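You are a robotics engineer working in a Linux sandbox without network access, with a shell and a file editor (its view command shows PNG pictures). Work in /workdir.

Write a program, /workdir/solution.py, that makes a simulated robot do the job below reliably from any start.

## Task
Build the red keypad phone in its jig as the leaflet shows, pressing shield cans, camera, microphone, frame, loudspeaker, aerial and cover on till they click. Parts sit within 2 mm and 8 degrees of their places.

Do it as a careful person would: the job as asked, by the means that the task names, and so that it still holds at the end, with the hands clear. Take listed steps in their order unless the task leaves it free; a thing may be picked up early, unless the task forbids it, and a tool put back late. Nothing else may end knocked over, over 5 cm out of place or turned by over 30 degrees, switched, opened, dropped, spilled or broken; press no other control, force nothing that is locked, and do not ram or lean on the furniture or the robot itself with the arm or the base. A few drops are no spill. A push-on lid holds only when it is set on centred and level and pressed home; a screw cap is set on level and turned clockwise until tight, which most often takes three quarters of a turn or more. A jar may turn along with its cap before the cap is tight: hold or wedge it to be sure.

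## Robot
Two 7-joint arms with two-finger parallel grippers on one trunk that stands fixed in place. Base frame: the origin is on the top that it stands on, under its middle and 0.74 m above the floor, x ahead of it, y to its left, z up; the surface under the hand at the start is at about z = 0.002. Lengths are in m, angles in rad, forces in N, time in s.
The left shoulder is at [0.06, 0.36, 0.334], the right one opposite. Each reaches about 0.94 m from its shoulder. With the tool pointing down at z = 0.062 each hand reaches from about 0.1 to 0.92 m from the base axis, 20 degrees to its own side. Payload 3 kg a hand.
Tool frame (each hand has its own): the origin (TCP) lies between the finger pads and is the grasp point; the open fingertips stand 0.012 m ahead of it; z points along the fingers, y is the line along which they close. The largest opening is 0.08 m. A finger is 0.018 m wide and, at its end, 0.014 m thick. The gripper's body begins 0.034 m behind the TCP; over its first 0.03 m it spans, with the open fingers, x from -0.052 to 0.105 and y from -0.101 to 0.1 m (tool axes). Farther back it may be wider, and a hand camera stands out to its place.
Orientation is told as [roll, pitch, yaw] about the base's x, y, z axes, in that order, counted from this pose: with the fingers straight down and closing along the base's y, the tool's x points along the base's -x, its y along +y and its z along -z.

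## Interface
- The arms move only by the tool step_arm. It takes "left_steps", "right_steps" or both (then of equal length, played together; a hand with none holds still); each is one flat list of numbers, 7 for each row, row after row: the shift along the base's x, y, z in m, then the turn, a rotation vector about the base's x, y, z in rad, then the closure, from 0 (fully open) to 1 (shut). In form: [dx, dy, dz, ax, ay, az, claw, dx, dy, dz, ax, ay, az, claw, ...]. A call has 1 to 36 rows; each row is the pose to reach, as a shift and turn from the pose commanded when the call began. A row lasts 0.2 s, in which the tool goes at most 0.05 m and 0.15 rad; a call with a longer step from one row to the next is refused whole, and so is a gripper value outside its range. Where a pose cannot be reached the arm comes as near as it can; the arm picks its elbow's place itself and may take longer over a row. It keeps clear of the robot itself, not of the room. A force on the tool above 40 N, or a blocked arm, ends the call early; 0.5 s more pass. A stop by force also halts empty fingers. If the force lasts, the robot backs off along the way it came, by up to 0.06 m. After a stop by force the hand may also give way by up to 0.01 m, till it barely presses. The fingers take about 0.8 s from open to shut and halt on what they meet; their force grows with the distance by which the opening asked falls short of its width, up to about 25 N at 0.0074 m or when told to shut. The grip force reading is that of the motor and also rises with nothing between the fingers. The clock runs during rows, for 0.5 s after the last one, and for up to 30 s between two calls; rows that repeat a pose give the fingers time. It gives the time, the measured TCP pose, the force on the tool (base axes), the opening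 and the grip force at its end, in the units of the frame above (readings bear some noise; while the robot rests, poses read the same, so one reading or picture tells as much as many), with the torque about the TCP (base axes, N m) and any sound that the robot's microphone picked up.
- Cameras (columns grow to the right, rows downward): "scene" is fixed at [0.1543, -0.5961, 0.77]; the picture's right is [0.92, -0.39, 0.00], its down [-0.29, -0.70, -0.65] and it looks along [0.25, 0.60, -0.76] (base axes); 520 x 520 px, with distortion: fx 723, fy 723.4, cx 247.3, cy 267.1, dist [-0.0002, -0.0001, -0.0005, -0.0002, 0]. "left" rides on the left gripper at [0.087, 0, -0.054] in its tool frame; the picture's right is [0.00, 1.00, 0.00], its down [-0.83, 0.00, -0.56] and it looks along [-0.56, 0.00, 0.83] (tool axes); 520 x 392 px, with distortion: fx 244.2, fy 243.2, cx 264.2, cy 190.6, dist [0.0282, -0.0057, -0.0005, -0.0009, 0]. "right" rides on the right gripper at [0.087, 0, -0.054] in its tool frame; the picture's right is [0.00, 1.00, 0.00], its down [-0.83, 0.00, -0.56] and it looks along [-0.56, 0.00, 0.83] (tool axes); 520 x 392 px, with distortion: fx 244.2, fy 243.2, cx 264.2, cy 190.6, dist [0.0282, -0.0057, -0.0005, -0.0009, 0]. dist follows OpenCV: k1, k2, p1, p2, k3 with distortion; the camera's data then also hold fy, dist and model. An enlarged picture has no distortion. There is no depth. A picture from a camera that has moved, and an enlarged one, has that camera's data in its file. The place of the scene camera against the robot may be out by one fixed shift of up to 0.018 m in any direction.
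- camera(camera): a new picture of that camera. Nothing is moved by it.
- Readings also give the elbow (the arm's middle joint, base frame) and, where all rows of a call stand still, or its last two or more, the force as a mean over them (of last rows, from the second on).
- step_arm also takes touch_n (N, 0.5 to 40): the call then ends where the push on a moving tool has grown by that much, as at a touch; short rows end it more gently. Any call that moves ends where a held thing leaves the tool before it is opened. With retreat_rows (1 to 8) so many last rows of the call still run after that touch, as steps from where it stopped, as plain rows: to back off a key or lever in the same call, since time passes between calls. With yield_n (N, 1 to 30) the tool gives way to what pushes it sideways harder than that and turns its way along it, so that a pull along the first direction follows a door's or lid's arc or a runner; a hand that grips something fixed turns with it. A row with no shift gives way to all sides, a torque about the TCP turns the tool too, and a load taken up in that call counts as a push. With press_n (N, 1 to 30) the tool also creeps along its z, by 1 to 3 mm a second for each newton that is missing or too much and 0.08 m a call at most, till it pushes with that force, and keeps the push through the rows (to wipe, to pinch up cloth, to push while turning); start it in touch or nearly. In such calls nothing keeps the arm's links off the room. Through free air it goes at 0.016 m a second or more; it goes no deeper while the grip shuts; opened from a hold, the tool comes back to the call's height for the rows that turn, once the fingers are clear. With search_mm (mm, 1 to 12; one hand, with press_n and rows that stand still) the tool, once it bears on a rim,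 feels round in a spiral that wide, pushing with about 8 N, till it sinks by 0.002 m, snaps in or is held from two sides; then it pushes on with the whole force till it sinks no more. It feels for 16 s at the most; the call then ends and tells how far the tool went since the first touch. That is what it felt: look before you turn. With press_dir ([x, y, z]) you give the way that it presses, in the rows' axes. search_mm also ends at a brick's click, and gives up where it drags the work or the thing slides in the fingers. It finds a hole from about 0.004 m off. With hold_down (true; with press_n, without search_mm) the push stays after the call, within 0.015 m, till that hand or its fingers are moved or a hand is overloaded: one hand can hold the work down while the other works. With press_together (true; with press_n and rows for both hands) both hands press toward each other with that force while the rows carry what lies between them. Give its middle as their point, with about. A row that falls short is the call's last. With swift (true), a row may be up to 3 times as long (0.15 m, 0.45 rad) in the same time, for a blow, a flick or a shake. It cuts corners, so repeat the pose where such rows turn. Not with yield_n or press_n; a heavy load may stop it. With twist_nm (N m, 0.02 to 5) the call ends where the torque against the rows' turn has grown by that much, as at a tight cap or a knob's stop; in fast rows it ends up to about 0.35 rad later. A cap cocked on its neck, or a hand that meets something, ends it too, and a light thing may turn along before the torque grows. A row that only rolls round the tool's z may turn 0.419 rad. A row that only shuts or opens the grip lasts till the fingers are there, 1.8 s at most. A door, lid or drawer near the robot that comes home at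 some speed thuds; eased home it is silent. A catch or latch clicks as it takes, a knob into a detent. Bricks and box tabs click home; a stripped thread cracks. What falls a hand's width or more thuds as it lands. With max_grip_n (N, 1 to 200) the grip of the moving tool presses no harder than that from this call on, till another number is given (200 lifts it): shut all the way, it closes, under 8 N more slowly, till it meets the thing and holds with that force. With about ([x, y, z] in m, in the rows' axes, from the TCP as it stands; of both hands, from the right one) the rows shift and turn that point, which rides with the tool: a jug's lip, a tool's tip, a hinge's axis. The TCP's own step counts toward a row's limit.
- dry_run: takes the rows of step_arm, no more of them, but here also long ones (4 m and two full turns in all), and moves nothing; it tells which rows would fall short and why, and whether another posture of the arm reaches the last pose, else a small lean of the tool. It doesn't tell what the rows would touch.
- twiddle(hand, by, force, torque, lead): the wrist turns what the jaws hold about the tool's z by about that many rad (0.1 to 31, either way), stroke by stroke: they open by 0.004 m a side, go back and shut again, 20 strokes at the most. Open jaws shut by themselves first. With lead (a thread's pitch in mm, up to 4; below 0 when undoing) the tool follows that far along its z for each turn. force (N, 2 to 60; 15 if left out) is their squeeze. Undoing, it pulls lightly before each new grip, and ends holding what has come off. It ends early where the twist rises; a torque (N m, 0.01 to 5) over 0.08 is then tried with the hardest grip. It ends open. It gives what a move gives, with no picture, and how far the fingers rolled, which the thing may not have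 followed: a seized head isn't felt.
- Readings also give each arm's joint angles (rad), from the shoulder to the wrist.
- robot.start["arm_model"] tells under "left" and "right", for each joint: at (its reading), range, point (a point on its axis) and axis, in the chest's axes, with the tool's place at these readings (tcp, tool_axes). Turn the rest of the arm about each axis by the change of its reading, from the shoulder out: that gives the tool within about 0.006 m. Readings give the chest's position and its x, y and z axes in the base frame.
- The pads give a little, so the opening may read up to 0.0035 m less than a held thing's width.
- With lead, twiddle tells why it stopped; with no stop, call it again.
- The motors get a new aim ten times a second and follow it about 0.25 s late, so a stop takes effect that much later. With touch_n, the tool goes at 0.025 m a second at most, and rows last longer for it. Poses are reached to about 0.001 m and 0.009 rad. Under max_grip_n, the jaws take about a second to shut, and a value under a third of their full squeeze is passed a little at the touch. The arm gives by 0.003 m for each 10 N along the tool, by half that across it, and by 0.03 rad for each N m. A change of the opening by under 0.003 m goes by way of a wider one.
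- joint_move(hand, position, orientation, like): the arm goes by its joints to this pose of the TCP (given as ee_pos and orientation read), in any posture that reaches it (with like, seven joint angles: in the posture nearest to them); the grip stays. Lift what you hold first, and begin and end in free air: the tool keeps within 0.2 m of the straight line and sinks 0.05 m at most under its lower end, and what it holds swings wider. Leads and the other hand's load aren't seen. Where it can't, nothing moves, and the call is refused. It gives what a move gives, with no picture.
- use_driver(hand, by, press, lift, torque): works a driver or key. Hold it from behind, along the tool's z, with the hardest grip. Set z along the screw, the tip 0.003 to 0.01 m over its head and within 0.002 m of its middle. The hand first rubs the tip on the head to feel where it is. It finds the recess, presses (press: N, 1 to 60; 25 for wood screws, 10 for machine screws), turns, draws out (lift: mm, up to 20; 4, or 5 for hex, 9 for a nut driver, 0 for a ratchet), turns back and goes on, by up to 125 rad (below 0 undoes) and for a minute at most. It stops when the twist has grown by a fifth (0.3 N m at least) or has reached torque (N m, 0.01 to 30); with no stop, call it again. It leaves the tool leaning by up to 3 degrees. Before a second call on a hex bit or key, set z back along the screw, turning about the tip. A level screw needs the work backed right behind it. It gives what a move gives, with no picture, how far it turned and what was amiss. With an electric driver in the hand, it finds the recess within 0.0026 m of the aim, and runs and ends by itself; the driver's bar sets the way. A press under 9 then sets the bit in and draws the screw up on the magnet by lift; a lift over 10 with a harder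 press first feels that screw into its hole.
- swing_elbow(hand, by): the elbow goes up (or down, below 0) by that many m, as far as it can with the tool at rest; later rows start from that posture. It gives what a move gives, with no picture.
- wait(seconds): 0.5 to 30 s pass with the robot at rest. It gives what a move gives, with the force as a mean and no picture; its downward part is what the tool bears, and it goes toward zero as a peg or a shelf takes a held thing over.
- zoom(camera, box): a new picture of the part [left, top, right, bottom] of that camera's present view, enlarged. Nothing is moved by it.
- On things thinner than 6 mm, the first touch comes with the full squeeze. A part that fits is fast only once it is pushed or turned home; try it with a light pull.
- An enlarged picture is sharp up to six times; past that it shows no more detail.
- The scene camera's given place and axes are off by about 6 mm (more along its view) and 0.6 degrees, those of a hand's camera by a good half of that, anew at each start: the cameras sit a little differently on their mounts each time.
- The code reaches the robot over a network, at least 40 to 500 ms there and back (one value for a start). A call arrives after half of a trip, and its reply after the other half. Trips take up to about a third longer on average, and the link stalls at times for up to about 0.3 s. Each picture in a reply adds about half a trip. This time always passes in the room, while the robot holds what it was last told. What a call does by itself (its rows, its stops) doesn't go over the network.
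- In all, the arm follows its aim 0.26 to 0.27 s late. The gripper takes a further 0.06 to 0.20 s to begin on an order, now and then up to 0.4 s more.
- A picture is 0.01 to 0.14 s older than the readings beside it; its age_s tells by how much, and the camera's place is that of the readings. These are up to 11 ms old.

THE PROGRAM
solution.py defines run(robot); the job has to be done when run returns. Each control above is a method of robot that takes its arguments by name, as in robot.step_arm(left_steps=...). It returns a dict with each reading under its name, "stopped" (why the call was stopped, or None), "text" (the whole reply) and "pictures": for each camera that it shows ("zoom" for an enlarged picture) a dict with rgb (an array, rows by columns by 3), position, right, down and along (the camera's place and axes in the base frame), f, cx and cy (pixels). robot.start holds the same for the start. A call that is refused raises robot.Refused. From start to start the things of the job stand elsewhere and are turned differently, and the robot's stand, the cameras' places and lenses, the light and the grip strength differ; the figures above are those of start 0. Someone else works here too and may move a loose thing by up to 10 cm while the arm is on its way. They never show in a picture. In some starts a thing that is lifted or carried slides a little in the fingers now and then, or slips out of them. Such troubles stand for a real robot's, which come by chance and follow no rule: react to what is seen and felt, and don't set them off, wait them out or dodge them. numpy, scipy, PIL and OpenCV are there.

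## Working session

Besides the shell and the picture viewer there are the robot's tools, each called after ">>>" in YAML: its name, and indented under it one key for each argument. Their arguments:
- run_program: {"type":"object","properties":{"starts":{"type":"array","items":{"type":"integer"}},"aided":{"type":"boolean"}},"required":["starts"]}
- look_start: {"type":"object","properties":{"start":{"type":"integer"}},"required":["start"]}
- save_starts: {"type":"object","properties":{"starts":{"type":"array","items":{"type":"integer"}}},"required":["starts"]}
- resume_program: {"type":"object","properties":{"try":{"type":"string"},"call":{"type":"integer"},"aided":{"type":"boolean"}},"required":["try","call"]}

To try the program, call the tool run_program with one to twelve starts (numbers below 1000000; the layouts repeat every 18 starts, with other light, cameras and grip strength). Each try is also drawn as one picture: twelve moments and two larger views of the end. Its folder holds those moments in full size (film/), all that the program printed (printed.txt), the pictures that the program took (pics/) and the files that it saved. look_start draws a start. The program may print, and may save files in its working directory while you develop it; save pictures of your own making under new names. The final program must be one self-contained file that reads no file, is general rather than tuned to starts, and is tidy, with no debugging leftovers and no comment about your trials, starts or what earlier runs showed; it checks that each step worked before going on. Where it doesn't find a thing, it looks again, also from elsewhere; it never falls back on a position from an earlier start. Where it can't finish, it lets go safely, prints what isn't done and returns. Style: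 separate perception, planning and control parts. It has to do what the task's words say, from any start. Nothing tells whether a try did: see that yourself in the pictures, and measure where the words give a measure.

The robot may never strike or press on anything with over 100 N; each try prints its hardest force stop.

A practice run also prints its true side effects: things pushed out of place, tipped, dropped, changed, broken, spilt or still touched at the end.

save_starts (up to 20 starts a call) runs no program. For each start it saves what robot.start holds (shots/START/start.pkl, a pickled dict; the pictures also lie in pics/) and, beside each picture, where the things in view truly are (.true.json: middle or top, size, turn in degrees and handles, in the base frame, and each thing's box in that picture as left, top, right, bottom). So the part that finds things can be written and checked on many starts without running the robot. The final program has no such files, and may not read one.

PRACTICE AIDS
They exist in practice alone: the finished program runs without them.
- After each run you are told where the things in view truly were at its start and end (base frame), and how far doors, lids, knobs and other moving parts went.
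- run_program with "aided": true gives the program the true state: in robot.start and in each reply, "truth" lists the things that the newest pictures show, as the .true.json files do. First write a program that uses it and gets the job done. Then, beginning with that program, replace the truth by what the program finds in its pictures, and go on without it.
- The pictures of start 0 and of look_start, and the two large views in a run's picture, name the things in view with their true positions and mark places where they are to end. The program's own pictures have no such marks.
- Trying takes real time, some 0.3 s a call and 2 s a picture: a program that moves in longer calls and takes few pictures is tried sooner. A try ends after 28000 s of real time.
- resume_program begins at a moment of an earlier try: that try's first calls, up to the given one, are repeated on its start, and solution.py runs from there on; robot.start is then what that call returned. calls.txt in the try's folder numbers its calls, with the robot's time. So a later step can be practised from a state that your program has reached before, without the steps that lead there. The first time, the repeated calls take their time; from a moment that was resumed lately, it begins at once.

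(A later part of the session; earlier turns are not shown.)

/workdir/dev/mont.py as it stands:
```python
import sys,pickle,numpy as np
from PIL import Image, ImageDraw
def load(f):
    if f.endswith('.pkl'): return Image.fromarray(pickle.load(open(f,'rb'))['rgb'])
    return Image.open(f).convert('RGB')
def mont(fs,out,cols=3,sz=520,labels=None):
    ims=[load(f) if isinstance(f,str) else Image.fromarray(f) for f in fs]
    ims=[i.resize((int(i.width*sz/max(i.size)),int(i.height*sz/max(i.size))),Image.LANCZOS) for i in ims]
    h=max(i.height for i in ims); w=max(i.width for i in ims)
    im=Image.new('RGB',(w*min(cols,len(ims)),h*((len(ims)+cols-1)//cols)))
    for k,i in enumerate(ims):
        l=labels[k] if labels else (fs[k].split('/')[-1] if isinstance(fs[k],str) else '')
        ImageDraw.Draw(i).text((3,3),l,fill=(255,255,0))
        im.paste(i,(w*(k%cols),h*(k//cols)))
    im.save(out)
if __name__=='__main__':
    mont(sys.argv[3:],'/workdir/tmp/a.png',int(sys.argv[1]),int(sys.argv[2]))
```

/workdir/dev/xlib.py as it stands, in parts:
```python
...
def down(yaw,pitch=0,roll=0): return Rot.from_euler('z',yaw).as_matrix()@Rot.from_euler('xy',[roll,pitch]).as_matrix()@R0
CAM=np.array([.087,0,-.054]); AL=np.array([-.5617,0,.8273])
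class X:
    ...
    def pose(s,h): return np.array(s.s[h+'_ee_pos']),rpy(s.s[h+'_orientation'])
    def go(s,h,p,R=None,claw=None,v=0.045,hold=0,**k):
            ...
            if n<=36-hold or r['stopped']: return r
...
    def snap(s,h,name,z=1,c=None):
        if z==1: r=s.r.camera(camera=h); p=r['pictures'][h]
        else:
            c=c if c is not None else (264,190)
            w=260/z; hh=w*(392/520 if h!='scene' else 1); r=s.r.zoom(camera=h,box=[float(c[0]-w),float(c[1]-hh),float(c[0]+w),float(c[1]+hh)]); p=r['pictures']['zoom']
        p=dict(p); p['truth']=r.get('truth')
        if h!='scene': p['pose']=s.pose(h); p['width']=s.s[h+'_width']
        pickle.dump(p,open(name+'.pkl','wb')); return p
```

View /workdir/tmp/a.png

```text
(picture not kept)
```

```bash
cd /workdir
python3 -c "
import pickle
for n in ['jig_z','cover_z','t20a','battery_z','frontshell_1']:
    p=pickle.load(open('runs/004_start0/'+n+'.pkl','rb')); print(n,[ (t['name'],t['centre'],t['size'],t['yaw']) for t in p['truth'] if t['name'] not in ('keypad','display','earpiece','microphone','torch module','inner frame','front shell')])
"
python3 - <<'EOF'
s=open('/workdir/dev/xlib.py').read()
s=s.replace("w=260/z; r=s.r.zoom(camera=h,box=[float(c[0]-w),float(c[1]-w),float(c[0]+w),float(c[1]+w)])","w=260/z; hh=w*(392/520 if h!='scene' else 1); r=s.r.zoom(camera=h,box=[float(c[0]-w),float(c[1]-hh),float(c[0]+w),float(c[1]+hh)])")
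s=s.replace("def look(s,h,pt,dist,yaw=0,pitch=0.5965):\n        R=down(yaw,pitch); p=np.array(pt)-R@(CAM+AL*dist)\n        return s.go(h,p,R)","def look(s,h,pt,dist,yaw=0,pitch=0.5965,roll=0):\n        R=down(yaw,pitch,roll); p=np.array(pt)-R@(CAM+AL*dist)\n        return s.go(h,p,R,hold=1)")
open('/workdir/dev/xlib.py','w').write(s)
EOF
cp dev/xlib.py solution.py; cat >> solution.py <<'EOF'
import time
def run(robot):
    x=X(robot); t0=time.time()
    x.go('right',[0.4,-0.45,0.3])
    x.go('left',[0.4,0.33,0.27])
    k=0
    V=[(.15,0,.6,0),(.25,0,.6,0),(.15,0,0,0),(.16,0,.3,.35),(.16,0,.3,-.35),(.15,.8,.3,0),(.15,1.57,0,0),(.15,1.57,.6,0),(.15,0,.3,0),(.15,-.8,.3,0),(.15,-1.57,.6,0),(.15,-1.57,0,0),(.22,-1.57,0,0),(.15,0,.6,0)]
    for d,yaw,pi,ro in V:
        x.look('left',[0.234, 0.167, 0.018],d,yaw,pi,ro)
        x.snap('left',f'cal{k:02d}',z=d/.15*3.2); k+=1
        print(k,x.pose('left')[0],x.s['left_joint angles'],time.time()-t0)
    x.snap('left',f'cal{k:02d}',z=3.2); k+=1
    x.snap('left',f'cal{k:02d}',z=2,c=(200,150)); k+=1
    x.look('left',[0.234, 0.267, 0.018],.15,0,.6); x.snap('left',f'cal{k:02d}',z=3.2,c=(100,190)); k+=1
    x.look('left',[0.3, 0.167, 0.018],.15,0,.6); x.snap('left',f'cal{k:02d}',z=3.2,c=(264,85)); k+=1
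    print(time.time()-t0)
EOF
```

```text
jig_z [('circuit board', [0.3, 0.315, 0.015], [0.05, 0.124, 0.004], -112.0), ('vibration motor', [0.282, -0.153, 0.015], [0.01, 0.01, 0.003], -91.0), ('earphone jack', [0.281, -0.197, 0.016], [0.007, 0.013, 0.005], -91.0), ('sim card', [0.233, -0.184, 0.013], [0.015, 0.025, 0.001], -91.0), ('phone battery', [0.421, -0.309, 0.006], [0.04, 0.055, 0.007], 176.0), ('large shield can', [0.353, -0.278, 0.003], [0.024, 0.02, 0.003], -134.0), ('small shield can', [0.328, -0.156, 0.012], [0.015, 0.013, 0.003], -91.0), ('phone camera', [0.327, -0.198, 0.016], [0.008, 0.008, 0.006], -91.0), ('round loudspeaker', [0.283, -0.103, 0.016], [0.024, 0.024, 0.006], -91.0)]
cover_z [('circuit board', [0.3, 0.315, 0.015], [0.05, 0.124, 0.004], -112.0), ('vibration motor', [0.282, -0.153, 0.015], [0.01, 0.01, 0.003], -91.0), ('earphone jack', [0.281, -0.197, 0.016], [0.007, 0.013, 0.005], -91.0), ('sim card', [0.233, -0.184, 0.013], [0.015, 0.025, 0.001], -91.0), ('phone battery', [0.421, -0.309, 0.006], [0.04, 0.055, 0.007], 176.0), ('large shield can', [0.353, -0.278, 0.003], [0.024, 0.02, 0.003], -134.0), ('small shield can', [0.328, -0.156, 0.012], [0.015, 0.013, 0.003], -91.0), ('phone camera', [0.327, -0.198, 0.016], [0.008, 0.008, 0.006], -91.0), ('round loudspeaker', [0.283, -0.103, 0.016], [0.024, 0.024, 0.006], -91.0)]
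t20a [('circuit board', [0.3, 0.315, 0.015], [0.05, 0.124, 0.004], -112.0), ('vibration motor', [0.282, -0.153, 0.015], [0.01, 0.01, 0.003], -91.0), ('earphone jack', [0.281, -0.197, 0.016], [0.007, 0.013, 0.005], -91.0), ('sim card', [0.233, -0.184, 0.013], [0.015, 0.025, 0.001], -91.0), ('phone battery', [0.421, -0.309, 0.006], [0.04, 0.055, 0.007], 176.0), ('large shield can', [0.353, -0.278, 0.003], [0.024, 0.02, 0.003], -134.0), ('small shield can', [0.328, -0.156, 0.012], [0.015, 0.013, 0.003], -91.0), ('phone camera', [0.327, -0.198, 0.016], [0.008, 0.008, 0.006], -91.0), ('round loudspeaker', [0.283, -0.103, 0.016], [0.024, 0.024, 0.006], -91.0)]
battery_z [('circuit board', [0.3, 0.315, 0.015], [0.05, 0.124, 0.004], -112.0), ('vibration motor', [0.282, -0.153, 0.015], [0.01, 0.01, 0.003], -91.0), ('earphone jack', [0.281, -0.197, 0.016], [0.007, 0.013, 0.005], -91.0), ('sim card', [0.233, -0.184, 0.013], [0.015, 0.025, 0.001], -91.0), ('phone battery', [0.421, -0.309, 0.006], [0.04, 0.055, 0.007], 176.0), ('large shield can', [0.353, -0.278, 0.003], [0.024, 0.02, 0.003], -134.0), ('small shield can', [0.328, -0.156, 0.012], [0.015, 0.013, 0.003], -91.0), ('phone camera', [0.327, -0.198, 0.016], [0.008, 0.008, 0.006], -91.0), ('round loudspeaker', [0.283, -0.103, 0.016], [0.024, 0.024, 0.006], -91.0)]
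frontshell_1 [('circuit board', [0.3, 0.315, 0.015], [0.05, 0.124, 0.004], -112.0), ('vibration motor', [0.282, -0.153, 0.015], [0.01, 0.01, 0.003], -91.0), ('earphone jack', [0.281, -0.197, 0.016], [0.007, 0.013, 0.005], -91.0), ('sim card', [0.233, -0.184, 0.013], [0.015, 0.025, 0.001], -91.0), ('phone battery', [0.421, -0.309, 0.006], [0.04, 0.055, 0.007], 176.0), ('large shield can', [0.353, -0.278, 0.003], [0.024, 0.02, 0.003], -134.0), ('small shield can', [0.328, -0.156, 0.012], [0.015, 0.013, 0.003], -91.0), ('phone camera', [0.327, -0.198, 0.016], [0.008, 0.008, 0.006], -91.0), ('round loudspeaker', [0.283, -0.103, 0.016], [0.024, 0.024, 0.006], -91.0)]
```

>>> run_program:
  starts: [0]
  aided: true

```text
start 0: the program ran to its end; ended at 35 s after 36 calls; force stops 0; side effects: none; picture: runs/005_start0/film.png
truly, at the start (base frame, m): front shell middle [0.536, 0.316, 0.006], turned -115.0 degrees; keypad middle [0.234, 0.167, 0.015], turned -111.0 degrees; display middle [0.267, 0.24, 0.015], turned -118.0 degrees; earpiece middle [0.33, -0.062, 0.015], turned -91.0 degrees; circuit board middle [0.3, 0.315, 0.015], turned -112.0 degrees; vibration motor middle [0.282, -0.153, 0.015], turned -91.0 degrees; earphone jack middle [0.281, -0.197, 0.016], turned -91.0 degrees; torch module middle [0.236, -0.058, 0.016], turned -91.0 degrees; sim card middle [0.233, -0.184, 0.013], turned -91.0 degrees; phone battery middle [0.421, -0.309, 0.006], turned 176.0 degrees; large shield can middle [0.353, -0.278, 0.003], turned -134.0 degrees; small shield can middle [0.328, -0.156, 0.012], turned -91.0 degrees; phone camera middle [0.327, -0.198, 0.016], turned -91.0 degrees; microphone middle [0.284, -0.057, 0.014], turned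 -91.0 degrees; inner frame middle [0.44, 0.156, 0.005], turned -2.0 degrees; round loudspeaker middle [0.283, -0.103, 0.016], turned -91.0 degrees
truly, at the end (base frame, m): front shell middle [0.536, 0.316, 0.006], turned -115.0 degrees; keypad middle [0.234, 0.167, 0.015], turned -111.0 degrees; display middle [0.267, 0.24, 0.015], turned -118.0 degrees; earpiece middle [0.33, -0.062, 0.015], turned -91.0 degrees; vibration motor middle [0.282, -0.153, 0.015], turned -91.0 degrees; earphone jack middle [0.281, -0.197, 0.016], turned -91.0 degrees; torch module middle [0.236, -0.058, 0.016], turned -91.0 degrees; sim card middle [0.233, -0.184, 0.013], turned -91.0 degrees; phone battery middle [0.421, -0.309, 0.006], turned 176.0 degrees; large shield can middle [0.353, -0.278, 0.003], turned -134.0 degrees; small shield can middle [0.328, -0.156, 0.012], turned -91.0 degrees; phone camera middle [0.327, -0.198, 0.016], turned -91.0 degrees; microphone middle [0.284, -0.057, 0.014], turned -91.0 degrees; inner frame middle [0.44, 0.156, 0.005], turned -2.0 degrees; round loudspeaker middle [0.283, -0.103, 0.016], turned -91.0 degrees; aerial middle [0.235, -0.12, 0.015], turned -91.0 degrees
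1 [0.2775 0.1703 0.0786] [0.269, 0.12, 0.295, 2.717, 0.361, 0.866, 0.257] 3.5132975578308105
2 [0.2772 0.166  0.1772] [0.267, -0.194, 0.291, 2.707, 0.384, 1.183, 0.288] 4.774831533432007
3 [0.238  0.165  0.0845] [-0.236, -0.403, 1.452, 3.026, 1.203, 0.44, 0.044] 6.217217683792114
4 [0.2507 0.1393 0.0893] [-0.707, -0.529, 1.731, 2.716, 0.656, 0.969, 0.312] 7.9202423095703125
5 [0.2541 0.1957 0.0884] [-0.412, -0.276, 1.079, 3.007, 1.248, 0.744, -0.445] 9.24665117263794
6 [0.2505 0.1825 0.0838] [-0.408, -0.337, 1.278, 3.002, 1.288, 0.656, 0.452] 10.672807693481445
7 [0.2337 0.1696 0.0888] [-0.22, -0.794, 1.566, 3.025, 1.456, 0.799, 1.508] 12.374525547027588
8 [0.234  0.1708 0.0877] [-0.223, -0.96, 1.609, 3.032, 1.571, 0.962, 1.457] 13.306441307067871
9 [0.2571 0.1677 0.0839] [-0.654, -0.794, 1.611, 2.845, 1.25, 1.115, -0.204] 15.056073904037476
10 [0.2504 0.1522 0.0845] [-0.562, -0.787, 1.665, 2.8, 1.058, 1.026, -0.719] 16.802361249923706
11 [0.2347 0.1235 0.0739] [-0.531, -0.874, 1.861, 2.651, 0.717, 1.044, -1.018] 18.183396339416504
12 [0.2337 0.166  0.0888] [-0.197, -0.527, 1.468, 3.03, 1.283, 0.552, -1.548] 19.513681650161743
13 [0.233  0.1696 0.0945] [-0.188, -0.782, 1.517, 3.032, 1.407, 0.798, -1.599] 20.770383834838867
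14 [0.2774 0.1654 0.0732] [-1.08, -0.85, 1.798, 2.62, 1.11, 1.422, -0.291] 22.511006116867065
26.07004976272583
```

```bash
cd /workdir; ls runs; cat runs/005_start0/printed.txt | tail -20
```

```text
002_start1
003_start1
004_start0
005_start0
1 [0.2775 0.1703 0.0786] [0.269, 0.12, 0.295, 2.717, 0.361, 0.866, 0.257] 3.5132975578308105
2 [0.2772 0.166  0.1772] [0.267, -0.194, 0.291, 2.707, 0.384, 1.183, 0.288] 4.774831533432007
3 [0.238  0.165  0.0845] [-0.236, -0.403, 1.452, 3.026, 1.203, 0.44, 0.044] 6.217217683792114
4 [0.2507 0.1393 0.0893] [-0.707, -0.529, 1.731, 2.716, 0.656, 0.969, 0.312] 7.9202423095703125
5 [0.2541 0.1957 0.0884] [-0.412, -0.276, 1.079, 3.007, 1.248, 0.744, -0.445] 9.24665117263794
6 [0.2505 0.1825 0.0838] [-0.408, -0.337, 1.278, 3.002, 1.288, 0.656, 0.452] 10.672807693481445
7 [0.2337 0.1696 0.0888] [-0.22, -0.794, 1.566, 3.025, 1.456, 0.799, 1.508] 12.374525547027588
8 [0.234  0.1708 0.0877] [-0.223, -0.96, 1.609, 3.032, 1.571, 0.962, 1.457] 13.306441307067871
9 [0.2571 0.1677 0.0839] [-0.654, -0.794, 1.611, 2.845, 1.25, 1.115, -0.204] 15.056073904037476
10 [0.2504 0.1522 0.0845] [-0.562, -0.787, 1.665, 2.8, 1.058, 1.026, -0.719] 16.802361249923706
11 [0.2347 0.1235 0.0739] [-0.531, -0.874, 1.861, 2.651, 0.717, 1.044, -1.018] 18.183396339416504
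12 [0.2337 0.166  0.0888] [-0.197, -0.527, 1.468, 3.03, 1.283, 0.552, -1.548] 19.513681650161743
13 [0.233  0.1696 0.0945] [-0.188, -0.782, 1.517, 3.032, 1.407, 0.798, -1.599] 20.770383834838867
14 [0.2774 0.1654 0.0732] [-1.08, -0.85, 1.798, 2.62, 1.11, 1.422, -0.291] 22.511006116867065
26.07004976272583
```

```bash
cd /workdir; cat > dev/cal0.py <<'EOF'
import pickle,glob,numpy as np,cv2
from scipy.optimize import least_squares
from scipy.spatial.transform import Rotation as Rot
fs=sorted(glob.glob('runs/005_start0/cal*.pkl'))
P=[pickle.load(open(f,'rb')) for f in fs]
def RT(p):
    R=np.array([p['right'],p['down'],p['along']]).T; u,_,v=np.linalg.svd(R); return u@v,np.array(p['position'])
obs=[]
a=np.radians(-111); Rk=np.array([[np.cos(a),-np.sin(a)],[np.sin(a),np.cos(a)]])
for i,p in enumerate(P):
    R,t=RT(p); g=p['rgb'].astype(float).mean(2)
    bg=cv2.morphologyEx(g,cv2.MORPH_CLOSE,np.ones((35,35)))
    d=(1-g/bg)
    n,lab,st,c=cv2.connectedComponentsWithStats((d>.15).astype(np.uint8))
    pts=[]
    for k in range(1,n):
        x,y,w,h,A=st[k]
        if 40<A<600 and A/(w*h)>.6 and .5<w/h<2:
            m=cv2.dilate((lab==k).astype(np.uint8),np.ones((5,5)))>0
            yy,xx=np.nonzero(m); ww=np.clip(d[m]-.03,0,None); u=np.array([(xx*ww).sum(),(yy*ww).sum()])/ww.sum()
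            r=R@np.array([(u[0]-p['cx'])/p['f'],(u[1]-p['cy'])/p['f'],1]); X=t+r*(.018-t[2])/r[2]
            q=(X[:2]-[.234,.167])@Rk*1000
            if abs(q).max()<30: pts.append((q,u))
    if len(pts)==12:
        pts.sort(key=lambda e:e[0][0]); pts=sum([sorted(pts[j*4:j*4+4],key=lambda e:e[0][1]) for j in range(3)],[])
        obs.append((i,np.array([e[1] for e in pts]),np.array([e[0] for e in pts])))
    print(i,len(pts),np.mean([e[0] for e in pts],0).round(2) if pts else '')
def res(x,mode):
    dR=Rot.from_rotvec(x[:3]/1000).as_matrix(); dt=x[3:6]/1000; X=x[9:].reshape(-1,3)/1000; out=[]
    for i,u,_ in obs:
        p=P[i];R,t=RT(p); t=t+R@dt; R=R@dR; c=(X-t)@R
        f=p['f']*(1+x[6]/1000*(mode>0)); 
        out.append((c[:,:2]/c[:,2:]*f+[p['cx']+x[7]*(mode>1),p['cy']+x[8]*(mode>1)]-u)*c[:,2:]/f*1000)
    return np.array(out).ravel()
X0=np.c_[obs[0][2]@Rk.T+[234,167],np.full(12,18)]
for mode in (0,1,2):
    s=least_squares(res,np.r_[np.zeros(9),X0.ravel()],args=(mode,))
    r=s.fun.reshape(len(obs),12,2); print(mode,s.x[:9].round(2),'rms mm',r.std().round(3))
    print(np.c_[[o[0] for o in obs],r.mean(1),r.std(1)].round(2).T)
    X=s.x[9:].reshape(-1,3)
print(np.c_[(X[:,:2]-[234,167])@Rk,X[:,2]].round(2).T)
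for p in P:
    R,t=RT(p); tp,tR=p['pose']; print(((t-tp)@tR*1000).round(2),(Rot.from_matrix(tR.T@R).as_rotvec()).round(4))
EOF
python3 dev/cal0.py
```

```text
0 12 [ 1.04 -9.3 ]
1 12 [ 1.07 -9.68]
2 12 [ 1.56 -9.44]
3 12 [ 1.25 -9.51]
4 12 [ 1.   -9.43]
5 12 [ 1.57 -8.79]
6 12 [ 1.34 -8.27]
7 12 [ 1.74 -8.03]
8 12 [ 1.37 -9.23]
9 12 [ 0.64 -9.52]
10 12 [ 0.2  -9.22]
11 12 [-0.17 -9.27]
12 5 [11.36 -7.36]
13 12 [ 1.27 -9.38]
14 12 [ 1.34 -9.42]
15 12 [ 1.28 -9.42]
16 12 [ -1.9 -10.4]
17 12 [ 0.85 -7.53]
0 [-1.5400e+00 -3.3800e+00  2.8800e+00  7.8000e-01  5.6000e-01 -4.6600e+00
 -1.7295e+03 -2.2039e+02  5.5758e+02] rms mm 0.093
[[ 0.0e+00  1.0e+00  2.0e+00  3.0e+00  4.0e+00  5.0e+00  6.0e+00  7.0e+00
   8.0e+00  9.0e+00  1.0e+01  1.1e+01  1.3e+01  1.4e+01  1.5e+01  1.6e+01
   1.7e+01]
 [-6.0e-02  6.0e-02  1.5e-01  2.0e-02 -2.5e-01 -1.0e-02 -2.0e-02  4.0e-02
   1.6e-01  2.0e-02  2.0e-02 -8.0e-02 -3.0e-02  2.0e-02 -4.0e-02 -7.0e-02
   7.0e-02]
 [-1.0e-01 -3.0e-02 -1.0e-02 -3.0e-02 -5.0e-02 -6.0e-02 -1.9e-01  1.6e-01
  -1.1e-01 -7.0e-02 -2.0e-02  7.0e-02  6.0e-02  1.2e-01  1.1e-01  5.0e-02
   1.1e-01]
 [ 1.0e-02  1.0e-02  2.0e-02  2.0e-02  1.0e-02  2.0e-02  1.0e-02  2.0e-02
   1.0e-02  3.0e-02  2.0e-02  2.0e-02  1.0e-02  2.0e-02  1.0e-02  2.0e-02
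   1.0e-02]
 [ 1.0e-02  1.0e-02  1.0e-02  1.0e-02  1.0e-02  1.0e-02  2.0e-02  2.0e-02
   1.0e-02  2.0e-02  1.0e-02  1.0e-02  1.0e-02  1.0e-02  1.0e-02  1.0e-02
   1.0e-02]]
1 [-1.76000e+00 -3.47000e+00  2.88000e+00  7.90000e-01  5.30000e-01
 -3.71000e+00 -6.17000e+00 -4.29374e+03  1.79620e+03] rms mm 0.093
[[ 0.0e+00  1.0e+00  2.0e+00  3.0e+00  4.0e+00  5.0e+00  6.0e+00  7.0e+00
   8.0e+00  9.0e+00  1.0e+01  1.1e+01  1.3e+01  1.4e+01  1.5e+01  1.6e+01
   1.7e+01]
 [-6.0e-02  6.0e-02  1.5e-01  2.0e-02 -2.5e-01 -1.0e-02 -2.0e-02  4.0e-02
   1.6e-01  1.0e-02  1.0e-02 -8.0e-02 -3.0e-02  2.0e-02 -4.0e-02 -6.0e-02
   7.0e-02]
 [-1.0e-01 -3.0e-02 -1.0e-02 -3.0e-02 -5.0e-02 -6.0e-02 -1.9e-01  1.6e-01
  -1.1e-01 -7.0e-02 -2.0e-02  7.0e-02  6.0e-02  1.2e-01  1.1e-01  5.0e-02
   1.0e-01]
 [ 1.0e-02  2.0e-02  2.0e-02  2.0e-02  1.0e-02  2.0e-02  1.0e-02  1.0e-02
   1.0e-02  3.0e-02  2.0e-02  2.0e-02  1.0e-02  1.0e-02  1.0e-02  2.0e-02
   1.0e-02]
 [ 1.0e-02  2.0e-02  1.0e-02  1.0e-02  1.0e-02  1.0e-02  2.0e-02  2.0e-02
   1.0e-02  2.0e-02  1.0e-02  1.0e-02  1.0e-02  1.0e-02  1.0e-02  1.0e-02
   1.0e-02]]
2 [-1.92 -3.5   2.76  0.87  0.28 -3.68 -6.12  0.36 -1.04] rms mm 0.09
[[ 0.0e+00  1.0e+00  2.0e+00  3.0e+00  4.0e+00  5.0e+00  6.0e+00  7.0e+00
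   8.0e+00  9.0e+00  1.0e+01  1.1e+01  1.3e+01  1.4e+01  1.5e+01  1.6e+01
   1.7e+01]
 [-6.0e-02  6.0e-02  1.4e-01  1.0e-02 -2.4e-01 -2.0e-02 -2.0e-02  3.0e-02
   1.6e-01  1.0e-02  1.0e-02 -8.0e-02 -4.0e-02  2.0e-02  0.0e+00 -6.0e-02
   7.0e-02]
 [-9.0e-02 -3.0e-02 -0.0e+00 -2.0e-02 -4.0e-02 -6.0e-02 -2.0e-01  1.5e-01
  -1.0e-01 -6.0e-02 -1.0e-02  6.0e-02  8.0e-02  1.4e-01  1.0e-02  6.0e-02
   1.1e-01]
 [ 1.0e-02  2.0e-02  2.0e-02  3.0e-02  1.0e-02  2.0e-02  2.0e-02  2.0e-02
   1.0e-02  3.0e-02  2.0e-02  3.0e-02  1.0e-02  1.0e-02  1.0e-02  2.0e-02
   1.0e-02]
 [ 1.0e-02  2.0e-02  1.0e-02  1.0e-02  1.0e-02  1.0e-02  3.0e-02  2.0e-02
   1.0e-02  2.0e-02  1.0e-02  1.0e-02  1.0e-02  1.0e-02  1.0e-02  1.0e-02
   1.0e-02]]
[[-14.31 -14.28 -14.26 -14.23   0.68   0.71   0.74   0.76  15.67  15.7
   15.73  15.75]
 [-18.7  -12.09  -5.49   0.62 -18.77 -12.17  -5.56   0.55 -18.84 -12.24
   -5.63   0.47]
 [ 17.94  17.94  17.93  17.93  17.93  17.92  17.93  17.91  17.93  17.93
   17.92  17.92]]
[ 87.73  -0.63 -53.17] [-0.4674 -0.4664  1.5191]
[ 87.28  -0.48 -52.84] [-0.4673 -0.4651  1.5197]
[ 87.58  -0.97 -53.89] [-0.4688 -0.4651  1.5203]
[ 87.65  -0.68 -53.65] [-0.4683 -0.4668  1.519 ]
[ 87.51  -0.31 -53.51] [-0.4675 -0.4652  1.5191]
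[ 87.65   0.51 -53.31] [-0.4684 -0.4671  1.5196]
[ 87.16   1.24 -53.84] [-0.4691 -0.4687  1.5202]
[ 87.31   1.15 -53.62] [-0.4686 -0.4687  1.5202]
[ 87.45  -0.96 -53.48] [-0.4685 -0.4657  1.5201]
[ 86.56  -1.52 -53.47] [-0.4666 -0.4678  1.5202]
[ 85.86  -1.27 -53.95] [-0.4673 -0.4666  1.5211]
[ 85.61  -1.1  -53.6 ] [-0.466  -0.4659  1.5198]
[ 85.91  -0.78 -53.53] [-0.466  -0.4683  1.5203]
[ 87.68  -0.42 -53.23] [-0.4693 -0.4654  1.5212]
[ 87.76  -0.42 -53.18] [-0.4693 -0.4656  1.5214]
[ 87.7   -0.32 -53.09] [-0.4693 -0.4657  1.5215]
[ 87.53  -1.11 -52.85] [-0.4706 -0.4645  1.5206]
[ 87.62  -0.57 -52.81] [-0.4694 -0.4669  1.5204]
```

```bash
cd /workdir; cat > dev/cal1.py <<'EOF'
import pickle,glob,numpy as np,sys
np.set_printoptions(suppress=True,linewidth=170)
from scipy.spatial.transform import Rotation as Rot
def RT(p):
    R=np.array([p['right'],p['down'],p['along']]).T; u,_,v=np.linalg.svd(R); return u@v,np.array(p['position'])
P=[pickle.load(open(f,'rb')) for f in sorted(glob.glob('runs/005_start0/cal*.pkl'))]
A=[];b=[]
for p in P:
    R,t=RT(p); tp,tR=p['pose']; A.append(np.c_[np.eye(3),tR]); b.append((t-tp)*1000)
x=np.linalg.lstsq(np.vstack(A),np.hstack(b),rcond=None)[0]; print(x.round(2))
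print((np.hstack(b)-np.vstack(A)@x).reshape(-1,3).round(2).T)
for n in ['frontshell_z','frame_z','board_z','display_z','keypad_z','jig_z']:
    p=pickle.load(open(f'runs/004_start0/{n}.pkl','rb')); R,t=RT(p); tp,tR=p['pose']; print(n,tp,((t-tp)*1000-tR@x[3:]).round(2),Rot.from_matrix(tR.T@R).as_rotvec().round(4))
for n in ['tray_z','cover_z','battery_z','can_z','t00a','t21a']:
    p=pickle.load(open(f'runs/004_start0/{n}.pkl','rb')); R,t=RT(p); tp,tR=p['pose']; print(n,tp,((t-tp)*1000-tR@x[3:]).round(2),Rot.from_matrix(tR.T@R).as_rotvec().round(4))
for s in range(18):
    d=pickle.load(open(f'shots/{s}/start.pkl','rb'))
    print(s,*[((d['pictures'][h]['position']-d[h+'_ee_pos'])*1000).round(1) for h in('left','right')],*[d['pictures'][h]['along'] for h in('left','right')],d['pictures']['left']['cx'],d['pictures']['left']['cy'],((np.array(d['arm_model']['left']['tcp'])+[0,0,.334]-d['left_ee_pos'])*1000).round(1))
EOF
python3 dev/cal1.py
```

```text
[ -1.16  -0.72   0.22  86.45   0.08 -53.5 ]
[[-0.09  0.1   0.03 -0.03  0.19  0.01 -0.    0.09  0.19 -0.06 -0.18 -0.02  0.31 -0.01 -0.11 -0.11 -0.11 -0.19]
 [ 0.01  0.16 -0.33 -0.03  0.36  0.15  0.01 -0.13 -0.32 -0.31 -0.02 -0.13  0.18  0.23  0.23  0.33 -0.46  0.07]
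 [ 0.22 -0.29  0.17  0.01  0.22 -0.05  0.12 -0.08  0.05 -0.22 -0.19 -0.13 -0.2   0.25  0.25  0.15 -0.15 -0.13]]
frontshell_z [0.5575 0.3183 0.1136] [-1.18 -0.9   0.55] [-0.4676 -0.4661  1.5191]
frame_z [0.4808 0.1569 0.1132] [-1.47 -0.8  -0.13] [-0.4685 -0.4672  1.5187]
board_z [0.3435 0.3118 0.1094] [-1.1  -0.67  0.18] [-0.4689 -0.4663  1.5195]
display_z [0.3061 0.2405 0.11  ] [-1.08 -0.86  0.25] [-0.4686 -0.4666  1.5186]
keypad_z [0.2795 0.1683 0.1146] [-1.01 -0.91  0.22] [-0.468  -0.4644  1.5218]
jig_z [0.3508 0.041  0.1023] [-1.06 -0.88  0.43] [-0.4667 -0.468   1.52  ]
tray_z [ 0.3255 -0.128   0.1141] [ 0.84 -0.55  0.73] [-0.4706 -0.4627  1.5187]
cover_z [ 0.4693 -0.0723  0.1062] [ 0.45 -0.24  1.09] [-0.4707 -0.4667  1.5195]
battery_z [ 0.4627 -0.3031  0.1055] [0.98 0.3  0.76] [-0.467  -0.4684  1.5205]
can_z [ 0.3949 -0.277   0.0986] [ 0.97 -0.15  0.75] [-0.468  -0.4653  1.52  ]
t00a [ 0.2799 -0.0803  0.0708] [0.94 0.11 0.63] [-0.4682 -0.4658  1.5227]
t21a [ 0.37   -0.1767  0.0712] [1.   0.55 0.44] [-0.4674 -0.468   1.52  ]
0 [-87.4  -0.7  53.6] [-85.6   0.   54.2] [ 0.5617  0.0009 -0.8273] [ 0.5618  0.001  -0.8272] 264.2 190.6 [0. 0. 0.]
1 [-86.7   0.9  53.6] [-87.   -0.8  53.9] [ 0.5608 -0.0007 -0.8279] [ 0.5609 -0.0007 -0.8279] 264.2 190.6 [0.1 0.1 0.1]
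2 [-85.8  -1.1  53.6] [-86.7   1.   54. ] [ 0.5634 -0.0005 -0.8262] [ 0.5632 -0.0007 -0.8263] 264.2 190.6 [ 0.4 -0.1  0. ]
3 [-85.9   1.1  53.7] [-87.5  -0.2  54.1] [ 0.5618  0.001  -0.8273] [ 0.5617  0.001  -0.8273] 264.2 190.6 [ 0.1 -0.3  0.1]
4 [-87.1  -0.9  53.4] [-86.1   0.5  53.9] [ 0.5618  0.0015 -0.8273] [ 0.5625  0.0016 -0.8268] 264.2 190.6 [0.2 0.1 0. ]
5 [-86.1   1.   53.7] [-87.1  -0.5  53.9] [ 0.5621 -0.0005 -0.8272] [ 0.5619 -0.0002 -0.8271] 264.2 190.6 [0.1 0.  0.1]
6 [-86.1  -1.3  53.8] [-86.6   0.9  53.9] [ 0.5631  0.0004 -0.8265] [ 0.5632  0.0006 -0.8263] 264.2 190.6 [-0.1  0.   0.1]
7 [-85.2   0.1  53.5] [-87.7   0.1  54. ] [ 0.5619  0.0013 -0.8272] [ 0.5618  0.0014 -0.8272] 264.2 190.6 [ 0.2 -0.2 -0.1]
8 [-86.7   0.7  53.8] [-87.1  -0.6  54.1] [ 0.5616 -0.0003 -0.8274] [ 0.5617  0.0001 -0.8274] 264.2 190.6 [ 0.  -0.1  0. ]
9 [-87.3   1.4  53.4] [-87.   -0.7  53.9] [ 0.5616  0.0009 -0.8273] [ 0.5616  0.0008 -0.8275] 264.2 190.6 [-0.1  0.1  0. ]
10 [-85.8   1.1  53.6] [-87.3  -0.5  54.3] [ 0.5607  0.0013 -0.8281] [ 0.5607  0.0013 -0.828 ] 264.2 190.6 [ 0.2 -0.1  0. ]
11 [-85.8  -1.1  53.5] [-86.3   1.2  54. ] [ 0.5627  0.0011 -0.8266] [ 0.5628  0.001  -0.8266] 264.2 190.6 [ 0.1  0.  -0.1]
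12 [-86.6   0.7  53.6] [-86.9  -0.6  53.6] [ 0.5625 -0.0004 -0.8267] [ 0.5626 -0.0002 -0.8267] 264.2 190.6 [ 0.1 -0.3  0. ]
13 [-86.5  -1.1  53.6] [-86.4   0.9  53.9] [ 0.5625  0.0007 -0.8268] [ 0.5627  0.0009 -0.8266] 264.2 190.6 [-0.1 -0.3 -0.2]
14 [-86.4  -1.3  53.5] [-86.6   0.7  54.3] [ 0.5613  0.0018 -0.8276] [ 0.561   0.0013 -0.8278] 264.2 190.6 [-0.2 -0.4  0. ]
15 [-87.6  -0.7  53.8] [-85.5  -0.2  53.9] [ 0.5612 -0.0013 -0.8276] [ 0.5615 -0.0012 -0.8275] 264.2 190.6 [ 0.  -0.2  0. ]
16 [-86.4  -1.5  53.6] [-86.5   1.3  54.3] [ 0.5629  0.0002 -0.8266] [ 0.5631  0.0003 -0.8264] 264.2 190.6 [-0.1  0.   0. ]
17 [-87.7  -1.   53.8] [-85.7   0.2  54. ] [ 0.5633  0.0004 -0.8263] [ 0.5632  0.0006 -0.8263] 264.2 190.6 [ 0.1 -0.1  0.2]
```

```bash
cd /workdir
cat > dev/ortho0.py <<'EOF'
import pickle,numpy as np,cv2,sys
from PIL import Image
out=[]
for s in map(int,sys.argv[1:]):
    d=pickle.load(open(f'shots/{s}/start.pkl','rb')); p=d['pictures']['scene']
    xs=np.arange(.85,-.15,-.002); ys=np.arange(.95,-.65,-.002)
    X,Y=np.meshgrid(xs,ys,indexing='ij'); P=np.stack([X,Y,0*X+.002],-1)-p['position']
    z=P@p['along']; u=P@p['right']/z*p['f']+p['cx']; v=P@p['down']/z*p['f']+p['cy']
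    im=cv2.remap(p['rgb'],u.astype('f4'),v.astype('f4'),cv2.INTER_LINEAR)
    for x in np.arange(-.1,.85,.1):
        r=int((.85-x)/.002); im[r,::3]=(255,255,0); cv2.putText(im,f'{x:.1f}',(2,r),0,.4,(255,255,0))
    for y in np.arange(-.6,.95,.1):
        c=int((.95-y)/.002); im[::3,c]=(255,255,0); cv2.putText(im,f'{y:.1f}',(c,12),0,.4,(255,255,0))
    cv2.putText(im,f'start {s}',(40,40),0,.7,(255,0,255),2)
    out.append(im)
Image.fromarray(np.vstack([np.hstack(out[i:i+2]) for i in range(0,len(out),2)])).save('tmp/a.png')
EOF
python3 dev/ortho0.py 1 17 7 15 8 4
```

```text
(no output)
```

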